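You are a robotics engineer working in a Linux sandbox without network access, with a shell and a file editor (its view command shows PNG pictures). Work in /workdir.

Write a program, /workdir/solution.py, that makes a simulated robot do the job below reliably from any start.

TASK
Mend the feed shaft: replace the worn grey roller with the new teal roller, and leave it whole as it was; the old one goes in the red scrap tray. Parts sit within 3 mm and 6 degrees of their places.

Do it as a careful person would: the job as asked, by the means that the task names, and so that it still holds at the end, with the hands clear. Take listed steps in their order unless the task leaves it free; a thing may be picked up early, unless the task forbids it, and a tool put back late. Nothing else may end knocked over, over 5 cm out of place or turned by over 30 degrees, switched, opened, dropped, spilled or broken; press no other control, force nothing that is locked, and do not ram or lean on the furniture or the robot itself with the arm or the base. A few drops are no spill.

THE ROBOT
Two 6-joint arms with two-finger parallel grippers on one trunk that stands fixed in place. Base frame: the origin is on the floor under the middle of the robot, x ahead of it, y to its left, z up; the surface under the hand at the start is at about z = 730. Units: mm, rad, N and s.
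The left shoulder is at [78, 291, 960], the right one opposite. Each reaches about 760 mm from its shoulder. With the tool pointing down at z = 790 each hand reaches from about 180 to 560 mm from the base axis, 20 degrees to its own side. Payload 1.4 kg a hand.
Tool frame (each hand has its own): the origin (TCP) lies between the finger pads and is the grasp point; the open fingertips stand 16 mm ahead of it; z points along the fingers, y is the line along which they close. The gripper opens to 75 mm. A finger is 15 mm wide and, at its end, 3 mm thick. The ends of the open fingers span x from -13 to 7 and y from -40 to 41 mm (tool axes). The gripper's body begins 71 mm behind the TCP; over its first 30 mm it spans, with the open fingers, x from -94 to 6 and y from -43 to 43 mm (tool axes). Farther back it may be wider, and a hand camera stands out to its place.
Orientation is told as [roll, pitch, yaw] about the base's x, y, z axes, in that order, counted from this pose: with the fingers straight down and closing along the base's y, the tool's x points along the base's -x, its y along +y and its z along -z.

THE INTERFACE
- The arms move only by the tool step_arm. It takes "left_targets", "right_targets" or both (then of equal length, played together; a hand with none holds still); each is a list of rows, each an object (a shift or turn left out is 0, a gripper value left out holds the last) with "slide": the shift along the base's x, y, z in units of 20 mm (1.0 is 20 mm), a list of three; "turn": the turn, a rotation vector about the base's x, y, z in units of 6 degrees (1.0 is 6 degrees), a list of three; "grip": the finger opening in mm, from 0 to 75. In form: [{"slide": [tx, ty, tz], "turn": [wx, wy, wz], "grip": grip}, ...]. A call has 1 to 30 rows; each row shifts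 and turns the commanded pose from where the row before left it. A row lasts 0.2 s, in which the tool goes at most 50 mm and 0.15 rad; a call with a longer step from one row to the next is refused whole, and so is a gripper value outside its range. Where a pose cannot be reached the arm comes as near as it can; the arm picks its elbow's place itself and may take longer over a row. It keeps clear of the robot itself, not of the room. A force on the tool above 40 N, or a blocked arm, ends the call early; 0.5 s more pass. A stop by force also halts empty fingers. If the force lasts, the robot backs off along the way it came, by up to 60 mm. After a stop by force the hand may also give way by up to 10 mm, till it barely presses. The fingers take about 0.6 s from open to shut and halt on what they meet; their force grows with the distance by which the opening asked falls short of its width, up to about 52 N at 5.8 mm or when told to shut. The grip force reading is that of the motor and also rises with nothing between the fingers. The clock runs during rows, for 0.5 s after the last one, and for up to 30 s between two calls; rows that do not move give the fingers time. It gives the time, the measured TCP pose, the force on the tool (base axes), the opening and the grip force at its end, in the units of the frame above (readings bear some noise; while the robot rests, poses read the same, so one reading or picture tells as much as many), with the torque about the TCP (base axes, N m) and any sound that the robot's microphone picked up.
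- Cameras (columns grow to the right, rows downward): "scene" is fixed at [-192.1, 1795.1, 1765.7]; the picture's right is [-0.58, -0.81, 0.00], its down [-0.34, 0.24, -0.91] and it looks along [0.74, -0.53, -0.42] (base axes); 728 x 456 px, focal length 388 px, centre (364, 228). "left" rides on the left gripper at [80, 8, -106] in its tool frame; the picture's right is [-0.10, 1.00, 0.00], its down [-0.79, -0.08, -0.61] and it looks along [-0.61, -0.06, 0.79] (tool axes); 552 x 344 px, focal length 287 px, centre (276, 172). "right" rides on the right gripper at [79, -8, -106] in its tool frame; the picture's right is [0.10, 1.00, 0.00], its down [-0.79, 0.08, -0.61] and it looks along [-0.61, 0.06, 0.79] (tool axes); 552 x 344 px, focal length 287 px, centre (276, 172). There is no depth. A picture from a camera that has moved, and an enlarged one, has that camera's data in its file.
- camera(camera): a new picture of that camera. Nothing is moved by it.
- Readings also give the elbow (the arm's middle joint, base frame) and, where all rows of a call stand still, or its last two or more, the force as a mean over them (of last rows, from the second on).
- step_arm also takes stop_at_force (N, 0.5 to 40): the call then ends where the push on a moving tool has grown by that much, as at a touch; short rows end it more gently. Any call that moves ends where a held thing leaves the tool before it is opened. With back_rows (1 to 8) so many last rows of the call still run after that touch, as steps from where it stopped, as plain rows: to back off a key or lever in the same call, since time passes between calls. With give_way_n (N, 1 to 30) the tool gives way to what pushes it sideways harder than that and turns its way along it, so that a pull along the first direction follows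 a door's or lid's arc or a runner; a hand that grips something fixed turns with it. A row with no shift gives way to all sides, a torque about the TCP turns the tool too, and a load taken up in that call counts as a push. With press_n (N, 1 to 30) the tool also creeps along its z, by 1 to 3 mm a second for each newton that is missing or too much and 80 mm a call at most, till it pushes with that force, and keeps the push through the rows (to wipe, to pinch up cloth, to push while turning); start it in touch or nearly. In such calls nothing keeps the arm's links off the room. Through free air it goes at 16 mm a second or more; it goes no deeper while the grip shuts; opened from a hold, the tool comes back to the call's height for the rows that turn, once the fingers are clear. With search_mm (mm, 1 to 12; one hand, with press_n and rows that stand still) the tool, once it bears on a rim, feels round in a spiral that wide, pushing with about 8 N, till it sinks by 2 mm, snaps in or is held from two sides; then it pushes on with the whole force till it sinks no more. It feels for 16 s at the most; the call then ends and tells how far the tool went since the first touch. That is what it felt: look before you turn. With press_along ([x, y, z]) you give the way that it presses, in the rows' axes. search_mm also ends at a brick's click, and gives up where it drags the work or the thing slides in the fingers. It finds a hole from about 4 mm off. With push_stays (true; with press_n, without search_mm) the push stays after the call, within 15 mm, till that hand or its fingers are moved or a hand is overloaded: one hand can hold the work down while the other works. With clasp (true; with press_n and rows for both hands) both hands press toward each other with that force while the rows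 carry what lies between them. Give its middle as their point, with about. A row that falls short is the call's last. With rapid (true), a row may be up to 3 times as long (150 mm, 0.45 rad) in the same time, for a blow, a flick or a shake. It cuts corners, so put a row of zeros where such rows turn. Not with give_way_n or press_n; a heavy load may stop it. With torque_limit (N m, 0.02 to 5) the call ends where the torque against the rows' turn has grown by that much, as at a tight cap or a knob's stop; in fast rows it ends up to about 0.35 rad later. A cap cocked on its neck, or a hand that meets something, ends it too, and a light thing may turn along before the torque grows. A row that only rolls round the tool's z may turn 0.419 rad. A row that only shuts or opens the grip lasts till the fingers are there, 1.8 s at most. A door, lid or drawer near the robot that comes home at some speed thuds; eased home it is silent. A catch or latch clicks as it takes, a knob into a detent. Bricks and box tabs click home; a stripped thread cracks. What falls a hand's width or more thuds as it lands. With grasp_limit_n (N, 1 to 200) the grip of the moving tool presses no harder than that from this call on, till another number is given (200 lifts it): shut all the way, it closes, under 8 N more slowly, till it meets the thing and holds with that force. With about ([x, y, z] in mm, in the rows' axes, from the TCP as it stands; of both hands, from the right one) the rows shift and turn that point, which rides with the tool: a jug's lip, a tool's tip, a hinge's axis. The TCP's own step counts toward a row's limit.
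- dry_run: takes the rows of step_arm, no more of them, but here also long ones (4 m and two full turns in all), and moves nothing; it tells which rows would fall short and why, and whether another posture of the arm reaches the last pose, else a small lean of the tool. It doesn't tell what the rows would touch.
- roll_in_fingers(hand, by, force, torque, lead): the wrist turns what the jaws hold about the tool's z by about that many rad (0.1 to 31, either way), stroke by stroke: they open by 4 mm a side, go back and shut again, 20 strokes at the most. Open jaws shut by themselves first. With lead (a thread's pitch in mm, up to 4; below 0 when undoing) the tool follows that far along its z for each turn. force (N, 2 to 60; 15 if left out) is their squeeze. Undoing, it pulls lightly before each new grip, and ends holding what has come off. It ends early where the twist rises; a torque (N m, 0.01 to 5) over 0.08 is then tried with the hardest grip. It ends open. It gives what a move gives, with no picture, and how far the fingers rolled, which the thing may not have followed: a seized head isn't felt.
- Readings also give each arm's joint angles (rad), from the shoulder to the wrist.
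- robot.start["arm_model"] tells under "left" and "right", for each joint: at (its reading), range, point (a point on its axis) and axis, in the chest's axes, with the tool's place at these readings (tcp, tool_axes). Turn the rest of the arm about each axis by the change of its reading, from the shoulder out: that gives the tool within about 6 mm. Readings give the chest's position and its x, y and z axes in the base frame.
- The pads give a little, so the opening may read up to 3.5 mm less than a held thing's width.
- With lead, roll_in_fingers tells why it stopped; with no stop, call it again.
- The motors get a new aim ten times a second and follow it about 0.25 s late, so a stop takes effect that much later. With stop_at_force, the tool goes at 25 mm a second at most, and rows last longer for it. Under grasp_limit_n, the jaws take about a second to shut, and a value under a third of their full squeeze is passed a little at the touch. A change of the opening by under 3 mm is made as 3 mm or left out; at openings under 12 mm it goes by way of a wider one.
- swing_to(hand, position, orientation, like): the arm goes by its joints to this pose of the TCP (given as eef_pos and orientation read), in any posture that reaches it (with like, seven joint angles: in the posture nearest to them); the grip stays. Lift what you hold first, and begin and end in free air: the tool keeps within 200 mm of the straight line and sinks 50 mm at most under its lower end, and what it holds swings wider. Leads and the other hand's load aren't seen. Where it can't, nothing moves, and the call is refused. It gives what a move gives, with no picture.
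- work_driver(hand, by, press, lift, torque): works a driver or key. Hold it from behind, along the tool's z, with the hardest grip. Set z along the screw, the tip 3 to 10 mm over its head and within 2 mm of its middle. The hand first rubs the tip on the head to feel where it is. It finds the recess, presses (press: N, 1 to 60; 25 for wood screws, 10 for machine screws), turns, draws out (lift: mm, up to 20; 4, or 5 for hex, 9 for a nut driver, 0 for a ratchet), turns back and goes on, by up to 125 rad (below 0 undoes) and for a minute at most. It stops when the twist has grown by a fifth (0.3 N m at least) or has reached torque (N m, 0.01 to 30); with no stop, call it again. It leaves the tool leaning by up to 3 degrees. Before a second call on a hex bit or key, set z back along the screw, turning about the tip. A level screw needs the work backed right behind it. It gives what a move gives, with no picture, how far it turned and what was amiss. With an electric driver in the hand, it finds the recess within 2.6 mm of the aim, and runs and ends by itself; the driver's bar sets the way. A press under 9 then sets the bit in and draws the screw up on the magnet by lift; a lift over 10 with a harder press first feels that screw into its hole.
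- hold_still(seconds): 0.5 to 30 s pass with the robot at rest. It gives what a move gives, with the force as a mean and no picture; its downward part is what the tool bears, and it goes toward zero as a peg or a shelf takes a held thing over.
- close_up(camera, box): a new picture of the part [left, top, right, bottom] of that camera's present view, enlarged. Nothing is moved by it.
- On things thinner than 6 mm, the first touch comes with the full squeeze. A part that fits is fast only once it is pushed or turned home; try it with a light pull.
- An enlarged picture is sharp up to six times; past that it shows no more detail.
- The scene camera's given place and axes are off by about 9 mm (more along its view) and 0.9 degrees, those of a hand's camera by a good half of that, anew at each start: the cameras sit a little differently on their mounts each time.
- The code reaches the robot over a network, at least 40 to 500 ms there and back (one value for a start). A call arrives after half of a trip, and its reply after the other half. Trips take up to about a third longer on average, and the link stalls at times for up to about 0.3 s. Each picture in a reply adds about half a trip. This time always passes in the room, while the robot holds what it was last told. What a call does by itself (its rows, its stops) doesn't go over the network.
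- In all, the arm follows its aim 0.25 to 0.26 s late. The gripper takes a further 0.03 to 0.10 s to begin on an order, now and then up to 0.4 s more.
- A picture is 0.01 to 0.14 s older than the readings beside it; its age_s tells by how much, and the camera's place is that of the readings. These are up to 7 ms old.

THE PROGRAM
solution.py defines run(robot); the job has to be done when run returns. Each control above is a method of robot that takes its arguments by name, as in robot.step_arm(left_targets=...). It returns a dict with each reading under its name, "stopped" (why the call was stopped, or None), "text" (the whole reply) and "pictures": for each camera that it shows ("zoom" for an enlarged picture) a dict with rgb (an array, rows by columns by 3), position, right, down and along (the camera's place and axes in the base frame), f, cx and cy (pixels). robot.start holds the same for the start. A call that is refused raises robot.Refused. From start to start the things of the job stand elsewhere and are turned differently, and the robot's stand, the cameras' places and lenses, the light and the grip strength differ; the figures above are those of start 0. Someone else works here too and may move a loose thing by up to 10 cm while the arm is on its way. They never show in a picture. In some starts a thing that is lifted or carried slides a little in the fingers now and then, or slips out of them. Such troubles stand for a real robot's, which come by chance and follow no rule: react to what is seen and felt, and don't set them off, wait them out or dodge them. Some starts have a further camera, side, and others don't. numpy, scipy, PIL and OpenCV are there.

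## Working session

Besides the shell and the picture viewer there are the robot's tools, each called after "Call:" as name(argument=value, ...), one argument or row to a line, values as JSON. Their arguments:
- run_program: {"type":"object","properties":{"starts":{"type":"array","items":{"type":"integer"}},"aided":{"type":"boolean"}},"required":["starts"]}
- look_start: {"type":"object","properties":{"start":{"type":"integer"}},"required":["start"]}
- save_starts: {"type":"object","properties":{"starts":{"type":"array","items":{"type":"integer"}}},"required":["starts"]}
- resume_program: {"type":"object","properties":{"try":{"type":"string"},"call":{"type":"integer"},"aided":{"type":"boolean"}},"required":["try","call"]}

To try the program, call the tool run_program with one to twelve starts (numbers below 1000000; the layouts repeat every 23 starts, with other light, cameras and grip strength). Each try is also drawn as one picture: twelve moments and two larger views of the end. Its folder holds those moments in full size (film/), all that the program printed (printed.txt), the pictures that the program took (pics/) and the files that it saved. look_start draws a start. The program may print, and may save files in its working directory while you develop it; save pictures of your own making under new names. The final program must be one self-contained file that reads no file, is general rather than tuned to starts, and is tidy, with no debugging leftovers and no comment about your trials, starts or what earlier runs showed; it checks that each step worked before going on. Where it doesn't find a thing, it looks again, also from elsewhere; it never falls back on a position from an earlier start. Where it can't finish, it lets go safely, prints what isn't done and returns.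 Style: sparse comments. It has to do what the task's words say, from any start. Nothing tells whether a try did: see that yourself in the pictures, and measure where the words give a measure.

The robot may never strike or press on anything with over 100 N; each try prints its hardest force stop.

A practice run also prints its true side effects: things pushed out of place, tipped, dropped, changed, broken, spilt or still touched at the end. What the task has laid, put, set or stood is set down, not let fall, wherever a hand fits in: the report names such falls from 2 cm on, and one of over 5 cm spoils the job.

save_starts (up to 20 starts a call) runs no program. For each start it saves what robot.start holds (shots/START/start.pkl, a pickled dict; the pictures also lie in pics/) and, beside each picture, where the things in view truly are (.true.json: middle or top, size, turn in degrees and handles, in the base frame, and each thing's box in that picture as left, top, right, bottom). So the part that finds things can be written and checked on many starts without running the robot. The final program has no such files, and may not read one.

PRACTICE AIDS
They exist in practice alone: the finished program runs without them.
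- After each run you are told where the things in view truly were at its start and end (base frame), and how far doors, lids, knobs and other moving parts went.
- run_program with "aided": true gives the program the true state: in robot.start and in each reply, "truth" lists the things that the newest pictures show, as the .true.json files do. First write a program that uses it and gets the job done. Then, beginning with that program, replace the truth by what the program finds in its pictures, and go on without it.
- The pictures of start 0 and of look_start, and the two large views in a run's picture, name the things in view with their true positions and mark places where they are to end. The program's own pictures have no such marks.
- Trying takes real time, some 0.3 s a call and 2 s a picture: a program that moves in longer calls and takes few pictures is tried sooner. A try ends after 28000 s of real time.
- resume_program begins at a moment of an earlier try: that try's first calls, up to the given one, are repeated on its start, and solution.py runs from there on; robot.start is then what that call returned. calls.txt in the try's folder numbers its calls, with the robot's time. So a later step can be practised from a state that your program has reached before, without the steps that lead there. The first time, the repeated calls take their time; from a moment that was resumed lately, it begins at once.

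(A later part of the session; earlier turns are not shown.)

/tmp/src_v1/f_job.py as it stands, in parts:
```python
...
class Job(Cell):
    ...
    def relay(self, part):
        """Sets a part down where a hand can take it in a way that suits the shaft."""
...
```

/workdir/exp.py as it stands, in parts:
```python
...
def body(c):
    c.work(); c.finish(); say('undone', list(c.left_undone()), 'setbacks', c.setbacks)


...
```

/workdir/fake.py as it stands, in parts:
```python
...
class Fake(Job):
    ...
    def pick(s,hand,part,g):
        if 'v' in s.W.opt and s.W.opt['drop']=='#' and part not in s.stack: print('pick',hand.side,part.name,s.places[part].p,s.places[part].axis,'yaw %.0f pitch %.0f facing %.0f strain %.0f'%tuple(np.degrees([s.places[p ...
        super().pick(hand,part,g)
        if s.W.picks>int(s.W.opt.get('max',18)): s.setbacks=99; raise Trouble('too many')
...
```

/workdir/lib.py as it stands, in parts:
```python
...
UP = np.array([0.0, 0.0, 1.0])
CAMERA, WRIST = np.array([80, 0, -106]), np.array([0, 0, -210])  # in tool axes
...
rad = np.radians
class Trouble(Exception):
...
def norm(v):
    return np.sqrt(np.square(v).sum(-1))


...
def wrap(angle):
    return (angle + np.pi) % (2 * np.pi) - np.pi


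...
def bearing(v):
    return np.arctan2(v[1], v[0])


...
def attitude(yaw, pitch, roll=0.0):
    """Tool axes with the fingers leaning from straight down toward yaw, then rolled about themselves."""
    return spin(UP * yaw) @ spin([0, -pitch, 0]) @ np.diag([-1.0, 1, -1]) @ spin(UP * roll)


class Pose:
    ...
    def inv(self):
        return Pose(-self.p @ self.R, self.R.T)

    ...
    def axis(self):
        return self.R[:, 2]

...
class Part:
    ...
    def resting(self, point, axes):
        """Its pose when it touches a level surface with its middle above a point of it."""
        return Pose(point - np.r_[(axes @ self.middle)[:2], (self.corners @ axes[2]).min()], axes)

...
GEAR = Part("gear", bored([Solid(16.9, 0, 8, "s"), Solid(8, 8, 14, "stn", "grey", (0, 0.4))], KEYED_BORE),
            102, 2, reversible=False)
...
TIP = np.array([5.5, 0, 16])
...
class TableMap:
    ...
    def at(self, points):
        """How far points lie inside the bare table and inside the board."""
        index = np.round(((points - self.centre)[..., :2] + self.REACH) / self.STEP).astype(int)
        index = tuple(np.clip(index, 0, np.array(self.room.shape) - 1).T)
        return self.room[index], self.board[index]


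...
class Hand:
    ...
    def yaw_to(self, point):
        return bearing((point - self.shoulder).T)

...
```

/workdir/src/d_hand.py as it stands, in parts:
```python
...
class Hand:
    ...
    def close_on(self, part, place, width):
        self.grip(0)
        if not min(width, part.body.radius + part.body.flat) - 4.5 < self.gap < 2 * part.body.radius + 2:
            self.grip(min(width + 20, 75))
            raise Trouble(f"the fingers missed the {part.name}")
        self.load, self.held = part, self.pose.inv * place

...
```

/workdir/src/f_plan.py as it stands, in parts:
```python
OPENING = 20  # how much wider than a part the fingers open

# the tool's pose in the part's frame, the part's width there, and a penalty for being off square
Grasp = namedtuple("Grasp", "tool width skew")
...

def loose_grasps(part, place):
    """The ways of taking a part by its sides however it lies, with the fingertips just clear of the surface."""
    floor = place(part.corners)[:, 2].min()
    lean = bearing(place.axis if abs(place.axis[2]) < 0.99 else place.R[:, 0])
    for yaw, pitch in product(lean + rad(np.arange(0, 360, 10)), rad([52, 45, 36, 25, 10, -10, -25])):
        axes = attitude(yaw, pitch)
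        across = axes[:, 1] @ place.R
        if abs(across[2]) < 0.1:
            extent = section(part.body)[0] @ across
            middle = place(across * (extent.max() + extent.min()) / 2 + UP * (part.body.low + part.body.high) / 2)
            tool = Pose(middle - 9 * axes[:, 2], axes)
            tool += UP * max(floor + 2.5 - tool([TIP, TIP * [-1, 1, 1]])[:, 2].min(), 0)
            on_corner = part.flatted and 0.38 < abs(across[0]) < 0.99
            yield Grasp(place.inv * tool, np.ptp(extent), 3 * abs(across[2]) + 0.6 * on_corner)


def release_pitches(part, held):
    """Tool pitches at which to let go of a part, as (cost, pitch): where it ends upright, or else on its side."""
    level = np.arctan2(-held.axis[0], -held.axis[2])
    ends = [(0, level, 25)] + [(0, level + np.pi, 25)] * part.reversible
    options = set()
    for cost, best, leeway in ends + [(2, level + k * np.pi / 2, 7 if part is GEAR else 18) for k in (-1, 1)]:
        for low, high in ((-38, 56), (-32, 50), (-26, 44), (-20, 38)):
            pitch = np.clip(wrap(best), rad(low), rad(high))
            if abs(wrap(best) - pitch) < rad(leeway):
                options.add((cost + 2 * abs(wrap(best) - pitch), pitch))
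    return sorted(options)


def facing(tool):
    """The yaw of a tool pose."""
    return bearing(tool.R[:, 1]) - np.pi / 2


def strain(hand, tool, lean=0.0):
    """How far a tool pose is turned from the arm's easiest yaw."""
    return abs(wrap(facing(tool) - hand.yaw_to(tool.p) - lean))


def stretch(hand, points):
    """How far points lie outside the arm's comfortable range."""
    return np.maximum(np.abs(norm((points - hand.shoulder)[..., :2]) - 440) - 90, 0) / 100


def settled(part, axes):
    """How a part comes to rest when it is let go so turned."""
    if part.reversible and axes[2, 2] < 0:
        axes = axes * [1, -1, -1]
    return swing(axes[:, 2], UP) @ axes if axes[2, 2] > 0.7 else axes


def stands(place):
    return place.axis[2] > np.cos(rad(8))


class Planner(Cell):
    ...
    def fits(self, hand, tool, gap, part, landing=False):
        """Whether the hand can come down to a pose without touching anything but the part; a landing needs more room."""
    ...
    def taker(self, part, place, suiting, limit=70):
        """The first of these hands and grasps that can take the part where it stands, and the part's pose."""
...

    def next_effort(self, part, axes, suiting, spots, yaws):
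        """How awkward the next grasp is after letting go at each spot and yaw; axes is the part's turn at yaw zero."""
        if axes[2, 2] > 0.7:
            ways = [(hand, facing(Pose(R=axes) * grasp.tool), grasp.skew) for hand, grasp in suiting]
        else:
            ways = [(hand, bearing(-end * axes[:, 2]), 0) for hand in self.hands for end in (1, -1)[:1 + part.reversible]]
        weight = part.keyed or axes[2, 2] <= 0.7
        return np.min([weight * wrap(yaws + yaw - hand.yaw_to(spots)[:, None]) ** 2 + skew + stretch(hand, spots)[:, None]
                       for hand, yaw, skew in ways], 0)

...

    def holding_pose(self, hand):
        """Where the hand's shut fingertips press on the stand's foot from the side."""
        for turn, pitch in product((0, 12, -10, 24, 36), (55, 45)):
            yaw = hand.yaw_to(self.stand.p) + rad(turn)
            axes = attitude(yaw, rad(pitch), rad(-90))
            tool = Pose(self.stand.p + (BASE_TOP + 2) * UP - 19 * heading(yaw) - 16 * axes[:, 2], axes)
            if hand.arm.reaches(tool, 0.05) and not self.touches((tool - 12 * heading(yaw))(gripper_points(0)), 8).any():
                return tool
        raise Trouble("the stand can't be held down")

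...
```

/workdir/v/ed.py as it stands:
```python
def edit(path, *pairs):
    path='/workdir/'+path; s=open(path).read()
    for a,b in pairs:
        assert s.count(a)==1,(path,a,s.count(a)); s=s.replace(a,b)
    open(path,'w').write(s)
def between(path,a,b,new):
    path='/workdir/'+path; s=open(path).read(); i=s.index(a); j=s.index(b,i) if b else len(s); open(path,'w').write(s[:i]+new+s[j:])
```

```bash
cd /workdir && cat fake.py devlib.py exp_main.py build.sh; cat /tmp/fk.sh; ls runs | tail -5; nproc; free -m
```

```text
"""fake.py layouts... [drop=PART] [seed=N] [v]: kinematic stand-in with perfect sight, to check the planning."""
import sys,pickle,time
exec(open('/workdir/lib.py').read())
np.set_printoptions(precision=1,suppress=True,linewidth=200)
START=pickle.load(open('/workdir/shots/0/start.pkl','rb'))
LAY={0:(500,103,-129,428,-133,-110,490,319,-73,407,-167,-85,0),1:(480,20,-81,491,-262,-4,521,194,-125,546,-271,-97,0),2:(419,-61,-51,602,-52,120,302,103,-43,614,-139,-32,43),
3:(466,-89,-143,435,-288,-26,541,163,-92,465,-308,-84,0),4:(465,207,-98,440,-126,-48,491,363,-97,459,-33,-91,0),5:(464,80,-99,591,-199,153,513,288,-78,490,-129,-80,0),
6:(513,86,-44,388,-211,-142,440,284,-126,426,-188,-72,0),7:(526,65,-85,446,-215,74,453,281,-117,457,-127,-93,0),8:(479,37,-136,434,-271,71,546,205,-114,505,-227,-105,0),
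9:(442,64,-77,645,-122,156,304,193,-33,610,-150,-45,45),10:(547,94,-133,529,-225,-28,498,243,-87,509,-136,-82,0),11:(464,1,-98,399,-255,-8,396,152,-112,383,-231,-76,7),
12:(472,-76,-124,545,-277,-154,465,127,-94,447,-287,-63,0),13:(440,51,-12,624,-154,-153,285,161,-50,601,-194,-48,44),14:(473,148,-91,398,-24,161,422,336,-95,380,-96,-73,-5),
15:(470,191,-55,450,-90,39,521,351,-72,502,-15,-82,0),16:(472,-8,-82,430,-259,179,457,166,-78,508,-277,-78,0),17:(478,63,-108,393,-240,-47,479,259,-87,408,-147,-96,10),
18:(434,35,-86,400,-174,-173,613,128,-145,336,-149,-148,-40),19:(478,106,-153,494,-103,-151,579,323,-67,533,-147,-102,0)}
def layout(n):
    if n in LAY: return LAY[n]
    g=np.random.default_rng(n); th=g.choice([0,0,0,43,-43])+g.uniform(-7,7); F=upright([0,0,0],rad(th))
    s=np.array([g.uniform(460,550),g.uniform(-90,210),0]) if abs(th)<20 else np.array([g.uniform(415,450),g.uniform(-70,70),0])
    t=s+F([g.uniform(-80,80),g.uniform(150,250),0]); b=s+F([g.uniform(-90,60),-g.uniform(190,280),0]); r=b+F([g.uniform(-60,60),g.uniform(-80,80),0])
    return (*s[:2],th-90+g.uniform(-60,50),*r[:2],g.uniform(-180,180),*t[:2],th-90+g.uniform(-30,30),*b[:2],th-90,th)
class Refused(Exception): pass
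class World:
    Refused=Refused
    def __init__(s,n,opt):
        L=layout(n); s.start=START; s.opt=opt; s.g=np.random.default_rng(n+100*int(opt.get('seed',0))); s.notes=[]; s.calls=0; s.t=0; s.picks=0
        s.stand=upright([L[0],L[1],TABLE],rad(L[2]-90)); s.tray=upright([L[6],L[7],TABLE],rad(L[8])); s.board=upright([L[9],L[10],TABLE],rad(L[11])); s.frame=upright(s.stand.p,rad(L[12]))
        s.at={p:s.stand*Pose(UP*p.seat) for p in [WORN]+MENDED[1:]}; s.at[NEW]=upright([L[3],L[4],TABLE+9],rad(L[5]-90))
        if n in (5,12): s.at[NEW]=NEW.resting(np.r_[L[3:5],TABLE],spin(np.cross(UP,unit(np.r_[L[3:5],TABLE]-s.board.p))*rad(30 if n==5 else 42))@s.at[NEW].R)
        s.h={}; s.leaf=96 if n in (11,14) or n>20 and n%4==0 else 160; s.edge=-105 if abs(L[12])>20 else -160
    def note(s,*a):
        m=' '.join(map(str,a))+' @'+s.where()
        if m not in s.notes: s.notes.append(m)
        if 'v' in s.opt: print('   !',m)
    def where(s):
        f=sys._getframe(); o=[]
        while f:
            if f.f_code.co_name in 'pick lower take_off put_on press_cap face hold_stand free_stand withdraw retreat'.split(): o.append(f.f_code.co_name)
            f=f.f_back
        return '<'.join(o)
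    def solid(s,P):
        f=s.frame.inv(P); t=s.tray.inv(P); b=s.board.inv(P); a=norm((P-s.stand.p)[:,:2]); z=f[:,2]
        m=np.abs(t[:,:2]).max(1)
        return dict(leaflet=(abs(f[:,1])<210)&(f[:,0]>s.leaf+z*.5)&(f[:,0]<290)&(z<266),table=z<-3,tray=(m<61)&(m>55)&(z<32),
                    board=(abs(b[:,0])<100)&(abs(b[:,1])<80)&(z<6),stand=(a<44)&(z<12)|(a<4)&(z<116))
    def floor(s,p): 
        return TABLE+(9 if (np.abs(s.board.inv(p)[:2])<[100,80]).all() else 4 if np.abs(s.tray.inv(p)[:2]).max()<58 else 0)
    def settle(s,part):
        p=s.at[part]; m=p(part.middle); f=np.r_[m[:2],s.floor(m)]
        if norm((p.p-s.stand.p)[:2])<6 and p.axis[2]>.98: s.at[part]=s.stand*Pose(UP*part.seat); return
        if p(part.corners)[:,2].min()-f[2]>10: s.note('dropped',part.name)
        if abs(p.axis[2])>np.cos(rad(27 if part is not GEAR else 60)): R=swing(p.axis*np.sign(p.axis[2]),UP)@p.R
        else: R=swing(p.axis,unit(p.axis*[1,1,0]))@p.R
        if part.flatted and abs(R[2,2])<.5: R=spin(R[:,2]*0)@max((spin(R[:,2]*a)@R for a in rad(np.arange(0,360,3))),key=lambda Q:Q[2,0]*np.sign(R[2,0]+.6))
        s.at[part]=part.resting(f,R)
    def step_arm(s,left_targets=None,right_targets=None,**o):
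        side='left' if left_targets else 'right'; H=getattr(s.job,side); S=s.h.setdefault(side,dict(pose=H.read,gap=75,load=None)); text='';stopped=None; s.calls+=1; s.t+=.7
        for k,row in enumerate(left_targets or right_targets):
            s.t+=.2; p=S['pose']
            if 'grip' in row:
                if row['grip']>0:
                    S['gap']=row['grip']
                    if S['load']: s.settle(S['load']); S['load']=None
                else:
                    S['gap']=0
                    for part,pl in s.at.items():
                        if norm(pl(part.middle)-p([0,0,10]))<19 and (part is H_wants[0]):
                            S.update(load=part,held=p.inv*pl,gap=np.ptp(pl(part.corners)@p.R[:,1])-1); s.picks+=1
            if 'slide' in row:
                new=Pose(p.p+20*np.array(row['slide']),spin(np.array(row['turn'])*rad(6))@p.R); q,miss=H.arm.inverse(new); w=new.p-210*new.axis
                if miss>1.5 or H.arm.meets_body(new,-12): s.note('short',side,'miss %.0f'%miss,w.round()); text='out of reach'; break
                if S['load'] and 'stop_at_force' in o and (new*S['held'])(S['load'].corners)[:,2].min()<s.floor(new.p)-.5: stopped='force'; break
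                S['pose']=p=new; S['q']=q; P=p(gripper_points(round(S['gap'])))
                if S['load']: P=np.vstack([P,(p*S['held'])(S['load'].corners)+3*UP])
                for name,hit in s.solid(P).items():
                    if hit.any() and 'stand' not in (name*(S['gap']==0 or bool(S['load']))): s.note('HIT',name,side)
                for part,pl in s.at.items():
                    l=pl.inv(P)
                    if part is not S['load'] and not any(T['load'] is part for T in s.h.values()) and ((norm(l[:,:2])<min(part.body.radius,part.body.flat)-1)&(l[:,2]>1)&(l[:,2]<part.body.high-1)).any() and 'press_cap' not in s.where(): s.note('HIT',part.name,side)
                O=H.other; d=KDTree(O.read(gripper_points(round(O.gap)))).query(P)[0].min()
                if d<8 and 'take_off' not in s.where(): s.note('HIT other hand')
                A=lambda h,t:np.linspace(t.p-120*t.axis,t.p-250*t.axis,6)
                if norm(A(H,p)[:,None]-A(O,O.read)).min()<110: s.note('wrists near')
            if 'press_n' in o and S['load']: S['pose']=p-UP*min(80,(p*S['held']).p[2]-TABLE-S['load'].seat)
            if S['load']: s.at[S['load']]=S['pose']*S['held']
        if S['load'] and S['load'].name.startswith(s.opt.get('drop','#')) and s.at[S['load']].p[2]>TABLE+135 and (S['load'] is NEW or s.g.random()<.3):
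            part=S['load']; s.opt=dict(s.opt,drop='#'); S.update(load=None,gap=0)
            while True:
                f=s.frame([s.g.uniform(s.edge+20,70),s.g.uniform(-220,220),0])
                if norm(f-s.stand.p)>70 and all(norm((f-x.p)[:2])>45 for x in s.at.values()) and norm(f-s.tray.p)>100: break
            R=part.rests(); R=R[s.g.integers(len(R))] if s.g.random()<.7 else R[s.g.integers(2)]
            s.at[part]=part.resting(np.r_[f[:2],s.floor(f)],R); s.note('(slip)',part.name,s.at[part].p.round(),s.at[part].axis)
        if 'press_cap' in s.where(): text+='heard: snap'
        r=dict(text=text,stopped=stopped)
        for h in s.job.hands:
            T=s.h.setdefault(h.side,dict(pose=h.read,gap=75,load=None)); q=np.zeros(7); q[JOINTS]=T.get('q',h.q)
            r.update({h.side+'_'+k:v for k,v in dict(eef_pos=T['pose'].p,orientation=Rotation.from_matrix(T['pose'].R@attitude(0,0).T).as_euler('xyz'),finger_gap=T['gap'],finger_force=0,ft_force=[0,0,0]).items()}); r[h.side+'_joint angles']=q
        return r
H_wants=[None]
_c=Hand.close_on
def close_on(h,part,*a): H_wants[0]=part; _c(h,part,*a); H_wants[0]=None
Hand.close_on=close_on
_aim=Hand.aim; Hand.aim=lambda h,g,push=0:_aim(h,g+(np.array(push)[2]>10)*20*UP if np.ndim(push) else g)
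def fake_shoot(h,point=None,span=None):
    h.robot.t+=.5; P=dict(START['pictures'][h.side]); r=Hand(h.robot,h.side) if not hasattr(h,'cam') else None
    if r: r.other=h.other; h.cam=r.framed(P).camera
    return Shot(P,h.cam,h.read,h.q,h.gap,(h.other.read,h.other.q,h.other.gap))
Hand.shoot=fake_shoot
class Fake(Job):
    def survey(s):
        W=s.W; s.scan(); s.stand=W.stand; s.tray=W.tray.p+4*UP; m=s.table=TableMap.__new__(TableMap); m.centre=s.stand.p
        shape=[2*r//m.STEP+1 for r in m.REACH]; C=grid(*[(r,m.STEP) for r in m.REACH],(0,1))+s.stand.p+5*UP; so=W.solid(C); f=W.frame.inv(C)
        free=~so['leaflet']&~so['board']&(np.abs(W.tray.inv(C)[:,:2]).max(1)>68)&(f[:,0]>W.edge)&(C[:,0]>230)&(abs(f[:,1])<430)&(f[:,0]<np.where(abs(f[:,1])<260,W.leaf,250))
        m.room=m.STEP*inside(free.reshape(shape)); m.board=m.STEP*inside(so['board'].reshape(shape))
    def sight_stand(s,hand):
        v=hand.look()
        if hand.load: v.blocks.append(ConvexHull((hand.pose*hand.held)(hand.load.corners)).equations)
        a=seen_edges(v,STAND,s.stand,2)[2]; b=seen_edges(v,assembly(s.stack),s.stand,2)[2]
        if a<.35 or b<.45: s.W.note('stand poorly seen %.2f %.2f'%(a,b))
    def seated(s,view,part): return norm(s.W.at[part].p-s.seat(part).p)<4
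    def see_load(s,hand): hand.held=s.W.h[hand.side]['held']
    def gauge(s,hand):
        if not s.watched: s.W.note('unwatched',hand.load.name)
        else:
            a=seen_edges(hand.other.look(),hand.load.solids,hand.pose*hand.held,2)[2]
            if a<.05: s.W.note('load poorly seen %.1f'%a,hand.load.name)
    def sight(s,hand,part):
        p=s.W.at[part]; a=seen_edges(hand.look(),part.solids,p,2)[2]
        if a<.5: s.W.note('part poorly seen %.1f'%a,part.name)
        if norm(p(part.middle)-s.places[part](part.middle))>20 or abs(p.axis@s.places[part].axis)<.95: s.lose(part,p(part.middle)); return False
        s.places[part]=Pose(p.p,s.places[part].R) if p.axis@s.places[part].axis>.99 else s.places[part]; return True
    def find(s,part):
        p=s.W.at[part]; n=0; point=p(part.middle)
        for hand in sorted(s.hands,key=lambda hand:norm(hand.shoulder-point)):
            for turn in (-30,30):
                if n<2 and s.face(hand,point,turn): n+=s.past_stand(hand.look()).shows(point[None])[0]
        if n<2: s.W.note('views',n,part.name); raise Trouble('not found')
        s.places[part]=p*Pose(UP*part.length,spin([np.pi,0,0])) if part.reversible and p.axis[2]<-.5 else p; s.W.at[part]=s.places[part]
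    def find_tray(s,hand):
        if not s.face(hand,s.tray,distance=380): raise Trouble('tray view')
        if hand.look().shows(s.W.tray(grid((60,60),(60,60),(0,1))+32*UP)).sum()<7: s.W.note('tray poorly seen')
    def find_stand(s):
        for turn in (25,-25):
            if not s.face(s.left,s.stand(70*UP),turn,290): s.W.note('no stand view')
    def set_down(s,hand,place):
        t=hand.carrying(place)
        if 'v' in s.W.opt and s.W.opt['drop']=='#': print('   down',place.p,place.axis,'pitch %.0f facing %.0f'%tuple(np.degrees([np.arcsin(-t.R[2,0]),facing(t)])))
        super().set_down(hand,place)
    def pick(s,hand,part,g):
        if 'v' in s.W.opt and s.W.opt['drop']=='#' and part not in s.stack: print('pick',hand.side,part.name,s.places[part].p,s.places[part].axis,'yaw %.0f pitch %.0f facing %.0f strain %.0f'%tuple(np.degrees([s.places[part].yaw,np.arcsin((s.places[part]*g.tool).R[2,0]*-1),facing(s.places[part]*g.tool),strain(hand,s.places[part]*g.tool)])))
        super().pick(hand,part,g)
        if s.W.picks>int(s.W.opt.get('max',18)): s.setbacks=99; raise Trouble('too many')
def one(n,opt):
    W=World(n,opt); j=W.job=Fake(W); j.W=W; t=time.time()
    global print
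    P=print; print=lambda *a:W.notes.append(' '.join(map(str,a))) if a[0]=='Setback:' and 'v' not in opt else P(*a)
    try: j.work(); j.finish()
    finally: print=P
    from collections import Counter
    P(n,'UNDONE' if list(j.left_undone()) else 'ok','picks',W.picks,'calls',W.calls,'t %.0f cpu %.0f'%(W.t,time.time()-t),'; '.join(k+'*%d'%c*(c>1) for k,c in Counter(W.notes).items())[:600],flush=True)
if __name__=='__main__':
    opt=dict((a+'=').split('=')[:2] for a in sys.argv[1:] if not a[0].isdigit())
    for a in sys.argv[1:]:
        if a[0].isdigit():
            b=a.split('-')
            for n in range(int(b[0]),int(b[-1])+1): one(n,opt)
import pickle, time
np.set_printoptions(precision=2, suppress=True, linewidth=200)


def overlay(view, shape, pose, s=1, reach=2.5):
    im = cv2.resize((255 * (view.rgb[..., ::-1] / 255.) ** .7).astype('u1'), None, fx=s, fy=s, interpolation=cv2.INTER_CUBIC)
    P, T, _ = seen_edges(view, shape, pose, 3 * view.grain(pose.p))
    if len(P):
        q, n, w = view.edges(pose(P), T @ pose.R.T, reach); u = view.project(pose(P)); e = ((u - q) * n).sum(1)
        for a, b, c in zip(u, e, w):
            cv2.circle(im, tuple(np.round((a + .5) * s - .5).astype(int).tolist()), 1 if s > 1 else 0, (0, 255, 0) if abs(b) < 1 and c > .3 else (0, 0, 255), -1)
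    return im


def sheet(ims, out, cols=3):
    h = max(i.shape[0] for i in ims); w = max(i.shape[1] for i in ims)
    M = np.zeros(((len(ims) + cols - 1) // cols * h, cols * w, 3), 'u1')
    for k, i in enumerate(ims):
        M[k // cols * h:k // cols * h + i.shape[0], k % cols * w:k % cols * w + i.shape[1]] = i
    cv2.imwrite(out, M)


def ps(p):
    return '%s tilt %s%s yaw %.0f' % (p.p.round(1), np.degrees(p.axis[:2]).round(1), '' if p.axis[2] > .9 else ' z%.2f' % p.axis[2], np.degrees(p.yaw))


NC = [0]


class Done(BaseException):
    pass


PARTS = dict(WORN=WORN, NEW=NEW, SPACER=SPACER, FEED=FEED, GEAR=GEAR, CAP=CAP)


def dry(x):
    t = type(x).__name__
    if t == 'Pose': return ('@P', x.p, x.R)
    if t == 'Part': return ('@T', x.name)
    if t == 'Hand': return ('@H', x.side)
    if t == 'Solid': return ('@O', tuple(x))
    if t == 'TableMap': return ('@M', x.__dict__)
    if t == 'Shot': return ('@S', dry(list(x._replace(picture=dict(x.picture, rgb=None)))))
    if t == 'dict': return {dry(k): dry(v) for k, v in x.items()}
    if t in ('list', 'tuple', 'set'): return type(x)(dry(v) for v in x)
    return x


def wet(x, job=None):
    if type(x) is tuple and x and isinstance(x[0], str) and x[0][:1] == '@':
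        if x[0] == '@P': return Pose(*x[1:])
        if x[0] == '@T': return next(p for p in PARTS.values() if p.name == x[1])
        if x[0] == '@H': return getattr(job, x[1])
        if x[0] == '@O': return Solid(*x[1])
        if x[0] == '@M': m = TableMap.__new__(TableMap); m.__dict__.update(x[1]); return m
        if x[0] == '@S':
            s = Shot(*wet(x[1])); s.picture['rgb'] = np.zeros((344, 552, 3), 'u1'); return s
    if type(x) is dict: return {wet(k, job): wet(v, job) for k, v in x.items()}
    if type(x) in (list, tuple, set): return type(x)(wet(v, job) for v in x)
    return x


def state_of(c):
    return [dry({k: v for k, v in o.__dict__.items() if k not in ('robot', 'arm')}) for o in (c, c.left, c.right)]


class Spy:
    """Records every reply and state. past=(run, n): starts from that run's state after call n; robot None: replays the rest."""
    def __init__(s, robot, past=None):
        s.robot, s.states, s.past = robot, {}, []
        s.Refused = getattr(robot, 'Refused', KeyError)
        if past:
            old = pickle.load(open('/workdir/' + past[0] + '/rec.pkl', 'rb')); n = past[1]
            s.log = old[:n + 1]; s.start = s.thaw(old[0][2]); NC[0] = n
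            if robot is None: s.past = old[n + 1:]
            s.job = c = Job(s); s.last = s.thaw(old[n][2])
            if n:
                s.states = {k: v for k, v in pickle.load(open('/workdir/' + past[0] + '/states.pkl', 'rb'))[0].items() if k <= n}
                for o, d in zip((c, c.left, c.right), s.states[n]): o.__dict__.update(wet(d, c))
        else:
            s.last = s.start = robot.start; s.log = [('start', {}, s.freeze(s.start))]; NC[0] = 0
            s.job = Job(s)

    def freeze(s, r):
        return dict(r, pictures={k: dict(p, rgb=cv2.imencode('.png', p['rgb'])[1].tobytes()) for k, p in r.get('pictures', {}).items()})

    def thaw(s, r):
        return dict(r, pictures={k: dict(p, rgb=cv2.imdecode(np.frombuffer(p['rgb'], 'u1'), 1)) for k, p in r.get('pictures', {}).items()})

    def mark(s):
        s.states[NC[0]] = state_of(s.job)

    def save(s):
        pickle.dump(s.log, open('rec.pkl', 'wb'))
        pickle.dump((s.states, [(n, [(v, dry(c), b) for v, c, b in vs], dry(shape), dry(r.pose), r.quality, r.share)
                                for n, vs, shape, r in FITS if not callable(shape)]), open('states.pkl', 'wb'))

    def __getattr__(s, name):
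        def call(**kw):
            while s.past and name in ('camera', 'close_up') and s.past[0][0] == 'step_arm':
                s.log.append(s.past.pop(0)); NC[0] += 1; print('  (replay skips a move)')
            if s.past and name == 'step_arm' and s.past[0][0] != name:
                print('  (replay drops a move)'); return s.thaw([x for x in s.log if x[0] == name][-1][2])
            if s.past:
                item = s.past.pop(0); r = s.thaw(item[2])
            elif s.robot is None:
                raise Done()
            else:
                r = getattr(s.robot, name)(**kw); item = (name, kw, s.freeze(r))
            s.log.append(item); NC[0] += 1; s.last = r
            for p in r.get('pictures', {}).values(): p['call'] = NC[0]
            ex = [l for l in r['text'].split('\n') if l and not l.startswith(('left_', 'right_', 'time_s', 'chest', 'left joints', 'right joints', 'head pan'))]
            if name not in ('camera', 'close_up') and (ex or r['stopped']):
                print('  !', NC[0], str(r['stopped'])[:18] if 'as was asked' in str(r['stopped']) else ' | '.join(ex).replace('; the commanded pose is now the measured one', '')[:220], [e for e in ex if 'heard' in e] if 'as was asked' in str(r['stopped']) else '')
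            return r
        return call


def marking(cls, *names):
    for name in names:
        def wrapped(s, *a, _f=getattr(cls, name), **k):
            try: return _f(s, *a, **k)
            finally: (s if isinstance(s, Hand) else s.left).robot.mark()
        setattr(cls, name, wrapped)


marking(Hand, 'move', 'grip', 'close_on', 'feel_down', 'shoot')
_view_init = View.__init__


def view_init(s, picture, *a):
    _view_init(s, picture, *a); s.call = picture.get('call')


View.__init__ = view_init


def recorded(body, past=None):
    def run(robot):
        spy = Spy(robot, past); t = time.process_time()
        try:
            body(spy.job)
        except (Done, Trouble) as e:
            import traceback; say('END', repr(e), [f.name for f in traceback.extract_tb(e.__traceback__) if f.name != 'wrapped'][2:])
        finally:
            spy.save(); say('cpu %.0f MB %d' % (time.process_time() - t, __import__('resource').getrusage(0).ru_maxrss / 1024))
    return run


QUIET = [False]


def say(*a):
    if not QUIET[0]: print('[%d]' % NC[0], *a)


def truth(robot, *names):
    return [(t['name'][-9:], t.get('centre'), t.get('yaw'), t.get('tilt')) for t in robot.last.get('truth', []) if any(n in t['name'] for n in names)]




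def show(x):
    if isinstance(x, Pose): return '<' + ps(x) + '>'
    if isinstance(x, Hand): return x.side[0].upper()
    if isinstance(x, Part): return x.name.split()[-2 if 'roller' in x.name else -1]
    if isinstance(x, Grasp): return 'G(yaw %.0f pitch %.0f)' % (np.degrees(facing(x.tool)), np.degrees(np.arccos(-x.tool.axis[2])))
    if isinstance(x, float): return '%.1f' % x
    if isinstance(x, (View, list, tuple)): return type(x).__name__
    return str(x)


FITS = []


def trace(cls, *names, enter=False):
    for name in names:
        def wrapped(s, *a, _f=getattr(cls, name), _n=name, **k):
            if enter: s.left.robot.mark(); say(_n, *map(show, a))
            n = len(FITS); r = _f(s, *a, **k)
            (s if isinstance(s, Hand) else s.left).robot.mark()
            h = next((x for x in (s,) + a if isinstance(x, Hand)), None)
            part = next((x for x in a if isinstance(x, Part)), None)
            if _n in ('gauge', 'feel_down'): c = h.robot.job; x = show(c.load_on_stand(h))
            elif _n in ('sight', 'inspect'): x = show(s.places.get(part, a[1] if _n == 'inspect' else None))
            elif _n in ('survey', 'find_stand'): x = '%s %s %d' % (show(s.stand), s.tray, len(s.stack))
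            elif _n == 'find_tray': x = s.tray
            elif _n == 'see_load': x = show(h.held.inv)
            else: x = ''
            if not enter: say('  ', _n, '' if r is None or isinstance(r, View) else show(r), x, 'q', np.array([f[3].quality for f in FITS[n:]][-3:]), *(['F', h.force.round(0), 'gap', h.gap] if h else []))
            return r
        setattr(cls, name, wrapped)


_fit = fit


def fit(views, shape, *a, **k):
    r = _fit(views, shape, *a, **k); FITS.append((NC[0], [(v.call, v.camera, list(v.blocks)) for v in views], shape, r)); return r
trace(Job, 'pick', 'set_down', 'take_off', 'scrap', 'put_on', 'press_cap', 'find', 'recover', 'check', enter=True)
trace(Job, 'see_load', 'sight', 'inspect', 'sight_stand', 'gauge', 'pull_cap', 'hold_stand', 'find_tray', 'seated', 'survey', 'find_stand')
trace(Hand, 'touch_down', 'close_on', 'feel_down')


def body(c):
    c.work(); c.finish(); say('undone', list(c.left_undone()), 'setbacks', c.setbacks)


run = recorded(body)
#!/bin/bash
# usage: build.sh [extra files appended]
cd /workdir
python3 - "$@" <<'PY'
import sys,glob
parts=[open(f).read().strip('\n') for f in sorted(glob.glob('src/*.py'))]
open('lib.py','w').write('\n\n\n'.join(parts)+'\n')
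open('solution.py','w').write('\n\n\n'.join(parts+[open(f).read().strip('\n') for f in sys.argv[1:]])+'\n')
PY
python3 -c "import solution"
#!/bin/bash
# fk.sh A B opts : two ranges in parallel
cd /workdir; export OMP_NUM_THREADS=1 OPENBLAS_NUM_THREADS=1; a=$1; b=$2; shift; shift
python3 fake.py $a "$@" > /tmp/f1.txt 2>&1 & python3 fake.py $b "$@" > /tmp/f2.txt 2>&1; wait; cat /tmp/f1.txt /tmp/f2.txt
037_start0
037_start2
038_start2
039_start2
040_start2
2
               total        used        free      shared  buff/cache   available
Mem:            3984         311        3505          13         389        3672
Swap:              0           0           0
```

```bash
cd /workdir && cat > /tmp/e1.py <<'EOF'
import sys; sys.path.insert(0,'/tmp')
from ed import *
P='src/f_plan.py'
edit(P,
('''# the tool's pose in the part's frame''','''SIDEWAYS = 20  # the cost of leaving a part on its side

# the tool's pose in the part's frame'''),
('''fingers open

SIDEWAYS''','''fingers open
SIDEWAYS'''),
('''ends + [(2, level''','''ends + [(SIDEWAYS, level'''),
)
between(P,'def stretch(hand, points):','def settled(','''def stretch(hand, spots, yaws, pitch):
    """How far tool poses at these spots and yaws lie outside the arm's comfortable range."""
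    ways = np.stack([np.cos(yaws), np.sin(yaws)], -1)
    wrist, camera = (spots[:, None, :2] + ways * (attitude(0, pitch) @ point)[0] for point in (WRIST, CAMERA))
    beyond = np.abs(norm(wrist - hand.shoulder[:2]) - 360) - 120
    return (np.maximum(beyond, 0) + np.maximum(240 - camera[..., 0], 0)) / 40


''')
between(P,'    def next_effort(','    def holding_pose(','''    def movers(self, part, place):
        """All hands and grasps that can take a part where it lies."""
        return [(hand, grasp) for hand, grasp in product(self.hands, loose_grasps(part, place))
                if self.fits(hand, place * grasp.tool, grasp.width + OPENING, part)]

    def next_effort(self, part, axes, suiting, spots, yaws):
        """How awkward the next grasp is after letting go at each spot and yaw; axes is the part's turn at yaw zero."""
        standing = axes[2, 2] > 0.7
        if not standing:
            ways = [(hand, yaws + bearing(-end * axes[:, 2]), 0)
                    for hand in self.hands for end in (1, -1)[:1 + part.reversible]]
        elif part.keyed:
            ways = [(hand, yaws + facing(Pose(R=axes) * grasp.tool), grasp.skew) for hand, grasp in suiting]
        else:
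            ways = [(self.left, 0 * yaws + self.left.yaw_to(spots)[:, None], 0)]
        return np.min([wrap(yaw - hand.yaw_to(spots)[:, None]) ** 2 + skew
                       + stretch(hand, spots, yaw, part.pitch if standing else rad(45)) for hand, yaw, skew in ways], 0)

    def relays(self, part, suiting):
        """Ways to move a part as (cost, hand, grasp, spot, tool yaw and pitch at which to let go)."""
        source, spots, turns = self.places[part], self.spots(part), rad(np.arange(-70, 71, 10))
        spots = np.vstack([spots[:30:2], spots[30::3]])
        crowding = np.linspace(0, 0.4, len(spots))[:, None]
        for hand, grasp in self.movers(part, source):
            tool, yaws = source * grasp.tool, hand.yaw_to(spots)[:, None] + turns
            effort = 0.5 * strain(hand, tool) ** 2 + grasp.skew + 0.2 * abs(tool.axis[2] + 0.8)
            for cost, pitch in release_pitches(part, grasp.tool.inv):
                axes = settled(part, attitude(0, pitch) @ grasp.tool.inv.R)
                costs = cost + effort + 0.5 * turns ** 2 + crowding + 2 * stretch(hand, spots, yaws, pitch)
                costs += np.minimum(self.next_effort(part, axes, suiting, spots, yaws), 10)
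                for index in np.argsort(costs.min(1))[[0, 1, 2, 3, 5, 7, 10, 14, 19, 25, 32, 40] if len(spots) > 40 else ...]:
                    yield costs[index].min(), hand, grasp, spots[index], yaws[index, costs[index].argmin()], pitch

    def promising(self, part, place, suiting):
        """Whether a standing part can be taken where it belongs, or a lying one be stood up."""
        if stands(place):
            return self.taker(part, place, suiting, 55)
        return any(cost < SIDEWAYS for _, grasp in self.movers(part, place) for cost, _ in release_pitches(part, grasp.tool.inv))

    def plan_relay(self, part):
        """A hand, grasp and landing that leave a part readier to be taken where it belongs."""
        suiting, plans = self.suiting(part), []
        for cost, hand, grasp, spot, yaw, pitch in sorted(self.relays(part, suiting), key=lambda relay: relay[0]):
            if len(plans) > 40 or plans and cost > SIDEWAYS > plans[0][0]:
                break
            place = part.resting(spot, attitude(yaw, pitch) @ grasp.tool.inv.R)
            if self.fits(hand, place * grasp.tool, grasp.width + OPENING, part, landing=True):
                if self.promising(part, part.resting(spot, settled(part, place.R)), suiting):
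                    return hand, grasp, place
                plans.append((cost, hand, grasp, place))
        if not plans:
            raise Trouble(f"the {part.name} is out of reach")
        return plans[0][1:]

''')
edit('fake.py',("        super().pick(hand,part,g)\n","        if not part.keyed and stands(s.places[part]): s.W.at[part]=Pose(s.W.at[part].p,s.places[part].R)\n        super().pick(hand,part,g)\n"))
EOF
cat /tmp/ed.py; python3 /tmp/e1.py && ./build.sh && time /tmp/fk.sh "0-4" "5-9" drop=spacer
```

```text
def edit(path, *pairs):
    path='/workdir/'+path; s=open(path).read()
    for a,b in pairs:
        assert s.count(a)==1,(path,a,s.count(a)); s=s.replace(a,b)
    open(path,'w').write(s)
def between(path,a,b,new):
    path='/workdir/'+path; s=open(path).read(); i=s.index(a); j=s.index(b,i) if b else len(s); open(path,'w').write(s[:i]+new+s[j:])
0 ok picks 11 calls 217 t 439 cpu 12 (slip) spacer [ 377. -110.  746.] [-1.  0.  0.] @take_off; Setback: the spacer slipped out of the left hand
1 ok picks 14 calls 255 t 510 cpu 17 (slip) spacer [541. -55. 737.] [-0.3 -1.   0. ] @put_on; Setback: the spacer slipped out of the left hand
2 UNDONE picks 7 calls 192 t 386 cpu 12 (slip) spacer [345. -77. 737.] [-1.  0.  0.] @take_off; Setback: the spacer slipped out of the left hand; HIT leaflet right @pick<pick; Setback: the spacer is out of reach*11
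3 ok picks 11 calls 213 t 421 cpu 11 (slip) spacer [376.  44. 730.] [0. 0. 1.] @take_off; Setback: the spacer slipped out of the left hand
4 ok picks 12 calls 231 t 462 cpu 12 (slip) spacer [493.  64. 739.] [0. 0. 1.] @put_on; Setback: the spacer slipped out of the left hand
5 ok picks 14 calls 264 t 542 cpu 14 (slip) spacer [342.  33. 737.] [-0.9 -0.5  0. ] @put_on; Setback: the spacer slipped out of the left hand
6 ok picks 10 calls 198 t 391 cpu 10 
7 ok picks 13 calls 247 t 506 cpu 14 (slip) spacer [457. -35. 746.] [-1.   0.3  0. ] @put_on; Setback: the spacer slipped out of the left hand
8 ok picks 11 calls 211 t 417 cpu 11 
9 UNDONE picks 6 calls 181 t 366 cpu 11 (slip) spacer [410. -18. 737.] [-0.7  0.7  0. ] @take_off; Setback: the spacer slipped out of the left hand; Setback: the spacer is out of reach*11; HIT other hand @withdraw<face
real	1m4.935s
user	2m1.463s
sys	0m0.907s
```

```bash
cd /workdir && cat > /tmp/e1.py <<'EOF'
import sys; sys.path.insert(0,'/tmp')
from ed import *
P='src/f_plan.py'
between(P,'def loose_grasps(','def facing(','''def loose_grasps(part, place):
    """The ways of taking a part by its sides or ends however it lies, with the fingertips just clear of the surface."""
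    floor, middle = place(part.corners)[:, 2].min(), UP * (part.body.low + part.body.high) / 2
    lean = bearing(place.axis if abs(place.axis[2]) < 0.99 else place.R[:, 0])
    for yaw, pitch in product(lean + rad(np.arange(0, 360, 10)), rad([52, 45, 36, 25, 10, -10, -25])):
        axes = attitude(yaw, pitch)
        across = axes[:, 1] @ place.R
        if not 0.1 < abs(across[2]) < 0.995:
            extent = (part.corners - middle) @ across
            tool = Pose(place(middle + across * (extent.max() + extent.min()) / 2) - 9 * axes[:, 2], axes)
            tool += UP * max(floor + 2.5 - tool([TIP, TIP * [-1, 1, 1]])[:, 2].min(), 0)
            on_corner = part.flatted and 0.38 < abs(across[0]) < 0.99
            yield Grasp(place.inv * tool, np.ptp(extent), min(3 * abs(across[2]), 0.5) + 0.6 * on_corner)


def release_pitches(part, held):
    """Tool pitches at which to let go of a part, as (cost, pitch): where it ends upright, or else on its side."""
    if abs(held.axis[1]) > 0.7:
        return [(SIDEWAYS, rad(25)), (SIDEWAYS, rad(10))]
    level = np.arctan2(-held.axis[0], -held.axis[2])
    ends = [(0, level, 25)] + [(0, level + np.pi, 25)] * part.reversible
    options = set()
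    for cost, best, leeway in ends + [(SIDEWAYS, level + k * np.pi / 2, 7 if part is GEAR else 18) for k in (-1, 1)]:
        for low, high in ((-38, 56), (-32, 50), (-26, 44), (-20, 38)):
            pitch = np.clip(wrap(best), rad(low), rad(high))
            if abs(wrap(best) - pitch) < rad(leeway):
                options.add((cost + 2 * abs(wrap(best) - pitch), pitch))
    return sorted(options)


''')
edit(P,('''np.argsort(costs.min(1))[[0, 1, 2, 3, 5, 7, 10, 14, 19, 25, 32, 40] if len(spots) > 40 else ...]:''','''np.argsort(costs.min(1))[:16]:'''))
edit('src/d_hand.py',('''< self.gap < 2 * part.body.radius + 2:''','''< self.gap < max(width, 2 * part.body.radius) + 2:'''))
EOF
python3 /tmp/e1.py && ./build.sh && time /tmp/fk.sh "2 9 10-14" "15-19 13" drop=spacer; time /tmp/fk.sh "0-9" "10-19" drop=new
```

```text
2 UNDONE picks 7 calls 192 t 385 cpu 9 (slip) spacer [345. -77. 737.] [-1.  0.  0.] @take_off; Setback: the spacer slipped out of the left hand; HIT leaflet right @pick<pick; Setback: the spacer is out of reach*11
9 UNDONE picks 19 calls 322 t 659 cpu 21 (slip) spacer [410. -18. 737.] [-0.7  0.7  0. ] @take_off; Setback: the spacer slipped out of the left hand; Setback: the spacer is out of reach; HIT other hand @withdraw<face; Setback: the spacer can't be taken the right way round*2; Setback: too many
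10 ok picks 12 calls 231 t 473 cpu 10 (slip) spacer [588. -56. 737.] [-0.9 -0.5  0. ] @take_off; Setback: the spacer slipped out of the left hand; HIT board right @pick<pick
11 ok picks 12 calls 229 t 462 cpu 14 (slip) spacer [ 358. -169.  746.] [-1.  0.  0.] @take_off; Setback: the spacer slipped out of the left hand
12 ok picks 13 calls 243 t 488 cpu 11 (slip) spacer [ 523. -215.  737.] [1.  0.3 0. ] @take_off; Setback: the spacer slipped out of the left hand
13 ok picks 12 calls 238 t 482 cpu 14 Setback: the new teal roller is out of reach; (slip) spacer [599. -99. 739.] [0. 0. 1.] @put_on; Setback: the spacer slipped out of the left hand
14 ok picks 10 calls 197 t 393 cpu 7 
15 ok picks 12 calls 231 t 468 cpu 13 (slip) spacer [450.  35. 739.] [0. 0. 1.] @put_on; Setback: the spacer slipped out of the left hand
16 ok picks 14 calls 257 t 518 cpu 14 (slip) spacer [345. 157. 737.] [-1.  0.  0.] @put_on; Setback: the spacer slipped out of the left hand
17 ok picks 13 calls 246 t 502 cpu 16 (slip) spacer [ 525. -138.  737.] [ 0.5 -0.9  0. ] @take_off; Setback: the spacer slipped out of the left hand
18 ok picks 14 calls 256 t 520 cpu 12 (slip) spacer [504. 238. 737.] [1.  0.3 0. ] @put_on; Setback: the spacer slipped out of the left hand
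19 UNDONE picks 19 calls 310 t 609 cpu 14 (slip) spacer [359.  23. 737.] [-1.  0.  0.] @put_on; Setback: the spacer slipped out of the left hand; Setback: the spacer can't be taken the right way round*2; Setback: too many
13 ok picks 12 calls 238 t 482 cpu 15 Setback: the new teal roller is out of reach; (slip) spacer [599. -99. 739.] [0. 0. 1.] @put_on; Setback: the spacer slipped out of the left hand
0 ok picks 12 calls 228 t 458 cpu 10 (slip) new teal roller [ 369. -110.  739.] [0. 0. 1.] @put_on; Setback: the new teal roller slipped out of the left hand
1 ok picks 14 calls 256 t 525 cpu 12 (slip) new teal roller [383. 225. 740.] [-0.9 -0.5  0. ] @put_on; Setback: the new teal roller slipped out of the left hand
2 ok picks 13 calls 240 t 478 cpu 16 HIT leaflet right @pick<pick; (slip) new teal roller [ 447. -156.  730.] [0. 0. 1.] @put_on; Setback: the new teal roller slipped out of the right hand
3 ok picks 13 calls 241 t 480 cpu 13 (slip) new teal roller [ 344. -205.  730.] [0. 0. 1.] @put_on; Setback: the new teal roller slipped out of the left hand
4 ok picks 13 calls 239 t 477 cpu 12 (slip) new teal roller [530.  23. 739.] [0. 0. 1.] @put_on; Setback: the new teal roller slipped out of the left hand
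5 ok picks 13 calls 243 t 493 cpu 12 (slip) new teal roller [432. -14. 730.] [0. 0. 1.] @put_on; Setback: the new teal roller slipped out of the right hand
6 UNDONE picks 19 calls 345 t 747 cpu 26 (slip) new teal roller [580. 129. 740.] [0. 1. 0.] @put_on; Setback: the new teal roller slipped out of the right hand; Setback: the new teal roller is out of reach*2; Setback: the new teal roller can't be taken the right way round*2; Setback: too many
7 ok picks 13 calls 241 t 489 cpu 14 (slip) new teal roller [549. -56. 730.] [0. 0. 1.] @put_on; Setback: the new teal roller slipped out of the left hand; HIT board right @pick<pick
8 ok picks 14 calls 252 t 512 cpu 14 (slip) new teal roller [421. 244. 748.] [-0.9  0.5  0. ] @put_on; Setback: the new teal roller slipped out of the left hand
9 UNDONE picks 6 calls 175 t 356 cpu 13 (slip) new teal roller [529.  33. 740.] [1. 0. 0.] @put_on; Setback: the new teal roller slipped out of the right hand; Setback: the new teal roller is out of reach*11
10 ok picks 13 calls 241 t 488 cpu 10 (slip) new teal roller [608. -35. 730.] [0. 0. 1.] @put_on; Setback: the new teal roller slipped out of the left hand
11 ok picks 13 calls 240 t 482 cpu 9 (slip) new teal roller [ 483. -194.  748.] [-0.5 -0.9  0. ] @put_on; Setback: the new teal roller slipped out of the right hand; HIT board right @pick<pick
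12 ok picks 13 calls 244 t 491 cpu 9 (slip) new teal roller [ 359. -210.  757.] [ 0.9 -0.5  0. ] @put_on; Setback: the new teal roller slipped out of the right hand
13 UNDONE picks 19 calls 321 t 660 cpu 27 Setback: the new teal roller is out of reach; (slip) new teal roller [553.  -7. 740.] [-0.7  0.7  0. ] @put_on; Setback: the new teal roller slipped out of the right hand; Setback: the new teal roller can't be taken the right way round*2; Setback: too many
14 ok picks 12 calls 228 t 466 cpu 10 (slip) new teal roller [502.  84. 730.] [0. 0. 1.] @put_on; Setback: the new teal roller slipped out of the left hand
15 ok picks 13 calls 243 t 500 cpu 11 (slip) new teal roller [392.   1. 740.] [ 0.7 -0.7  0. ] @put_on; Setback: the new teal roller slipped out of the left hand; HIT board left @pick<pick
16 ok picks 13 calls 240 t 483 cpu 16 (slip) new teal roller [ 463. -218.  739.] [0. 0. 1.] @put_on; Setback: the new teal roller slipped out of the left hand
17 ok picks 13 calls 242 t 484 cpu 13 (slip) new teal roller [541. -92. 740.] [0. 1. 0.] @put_on; Setback: the new teal roller slipped out of the left hand
18 ok picks 17 calls 306 t 616 cpu 19 (slip) new teal roller [491. 131. 748.] [-0.9 -0.5  0. ] @put_on; Setback: the new teal roller slipped out of the right hand; Setback: the new teal roller is out of reach; Setback: the new teal roller can't be taken the right way round
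19 ok picks 13 calls 241 t 484 cpu 10 (slip) new teal roller [437. 304. 740.] [-0.7 -0.7  0. ] @put_on; Setback: the new teal roller slipped out of the left hand
real	1m25.614s
user	2m46.955s
sys	0m1.214s

real	2m22.666s
user	4m33.956s
sys	0m1.955s
```

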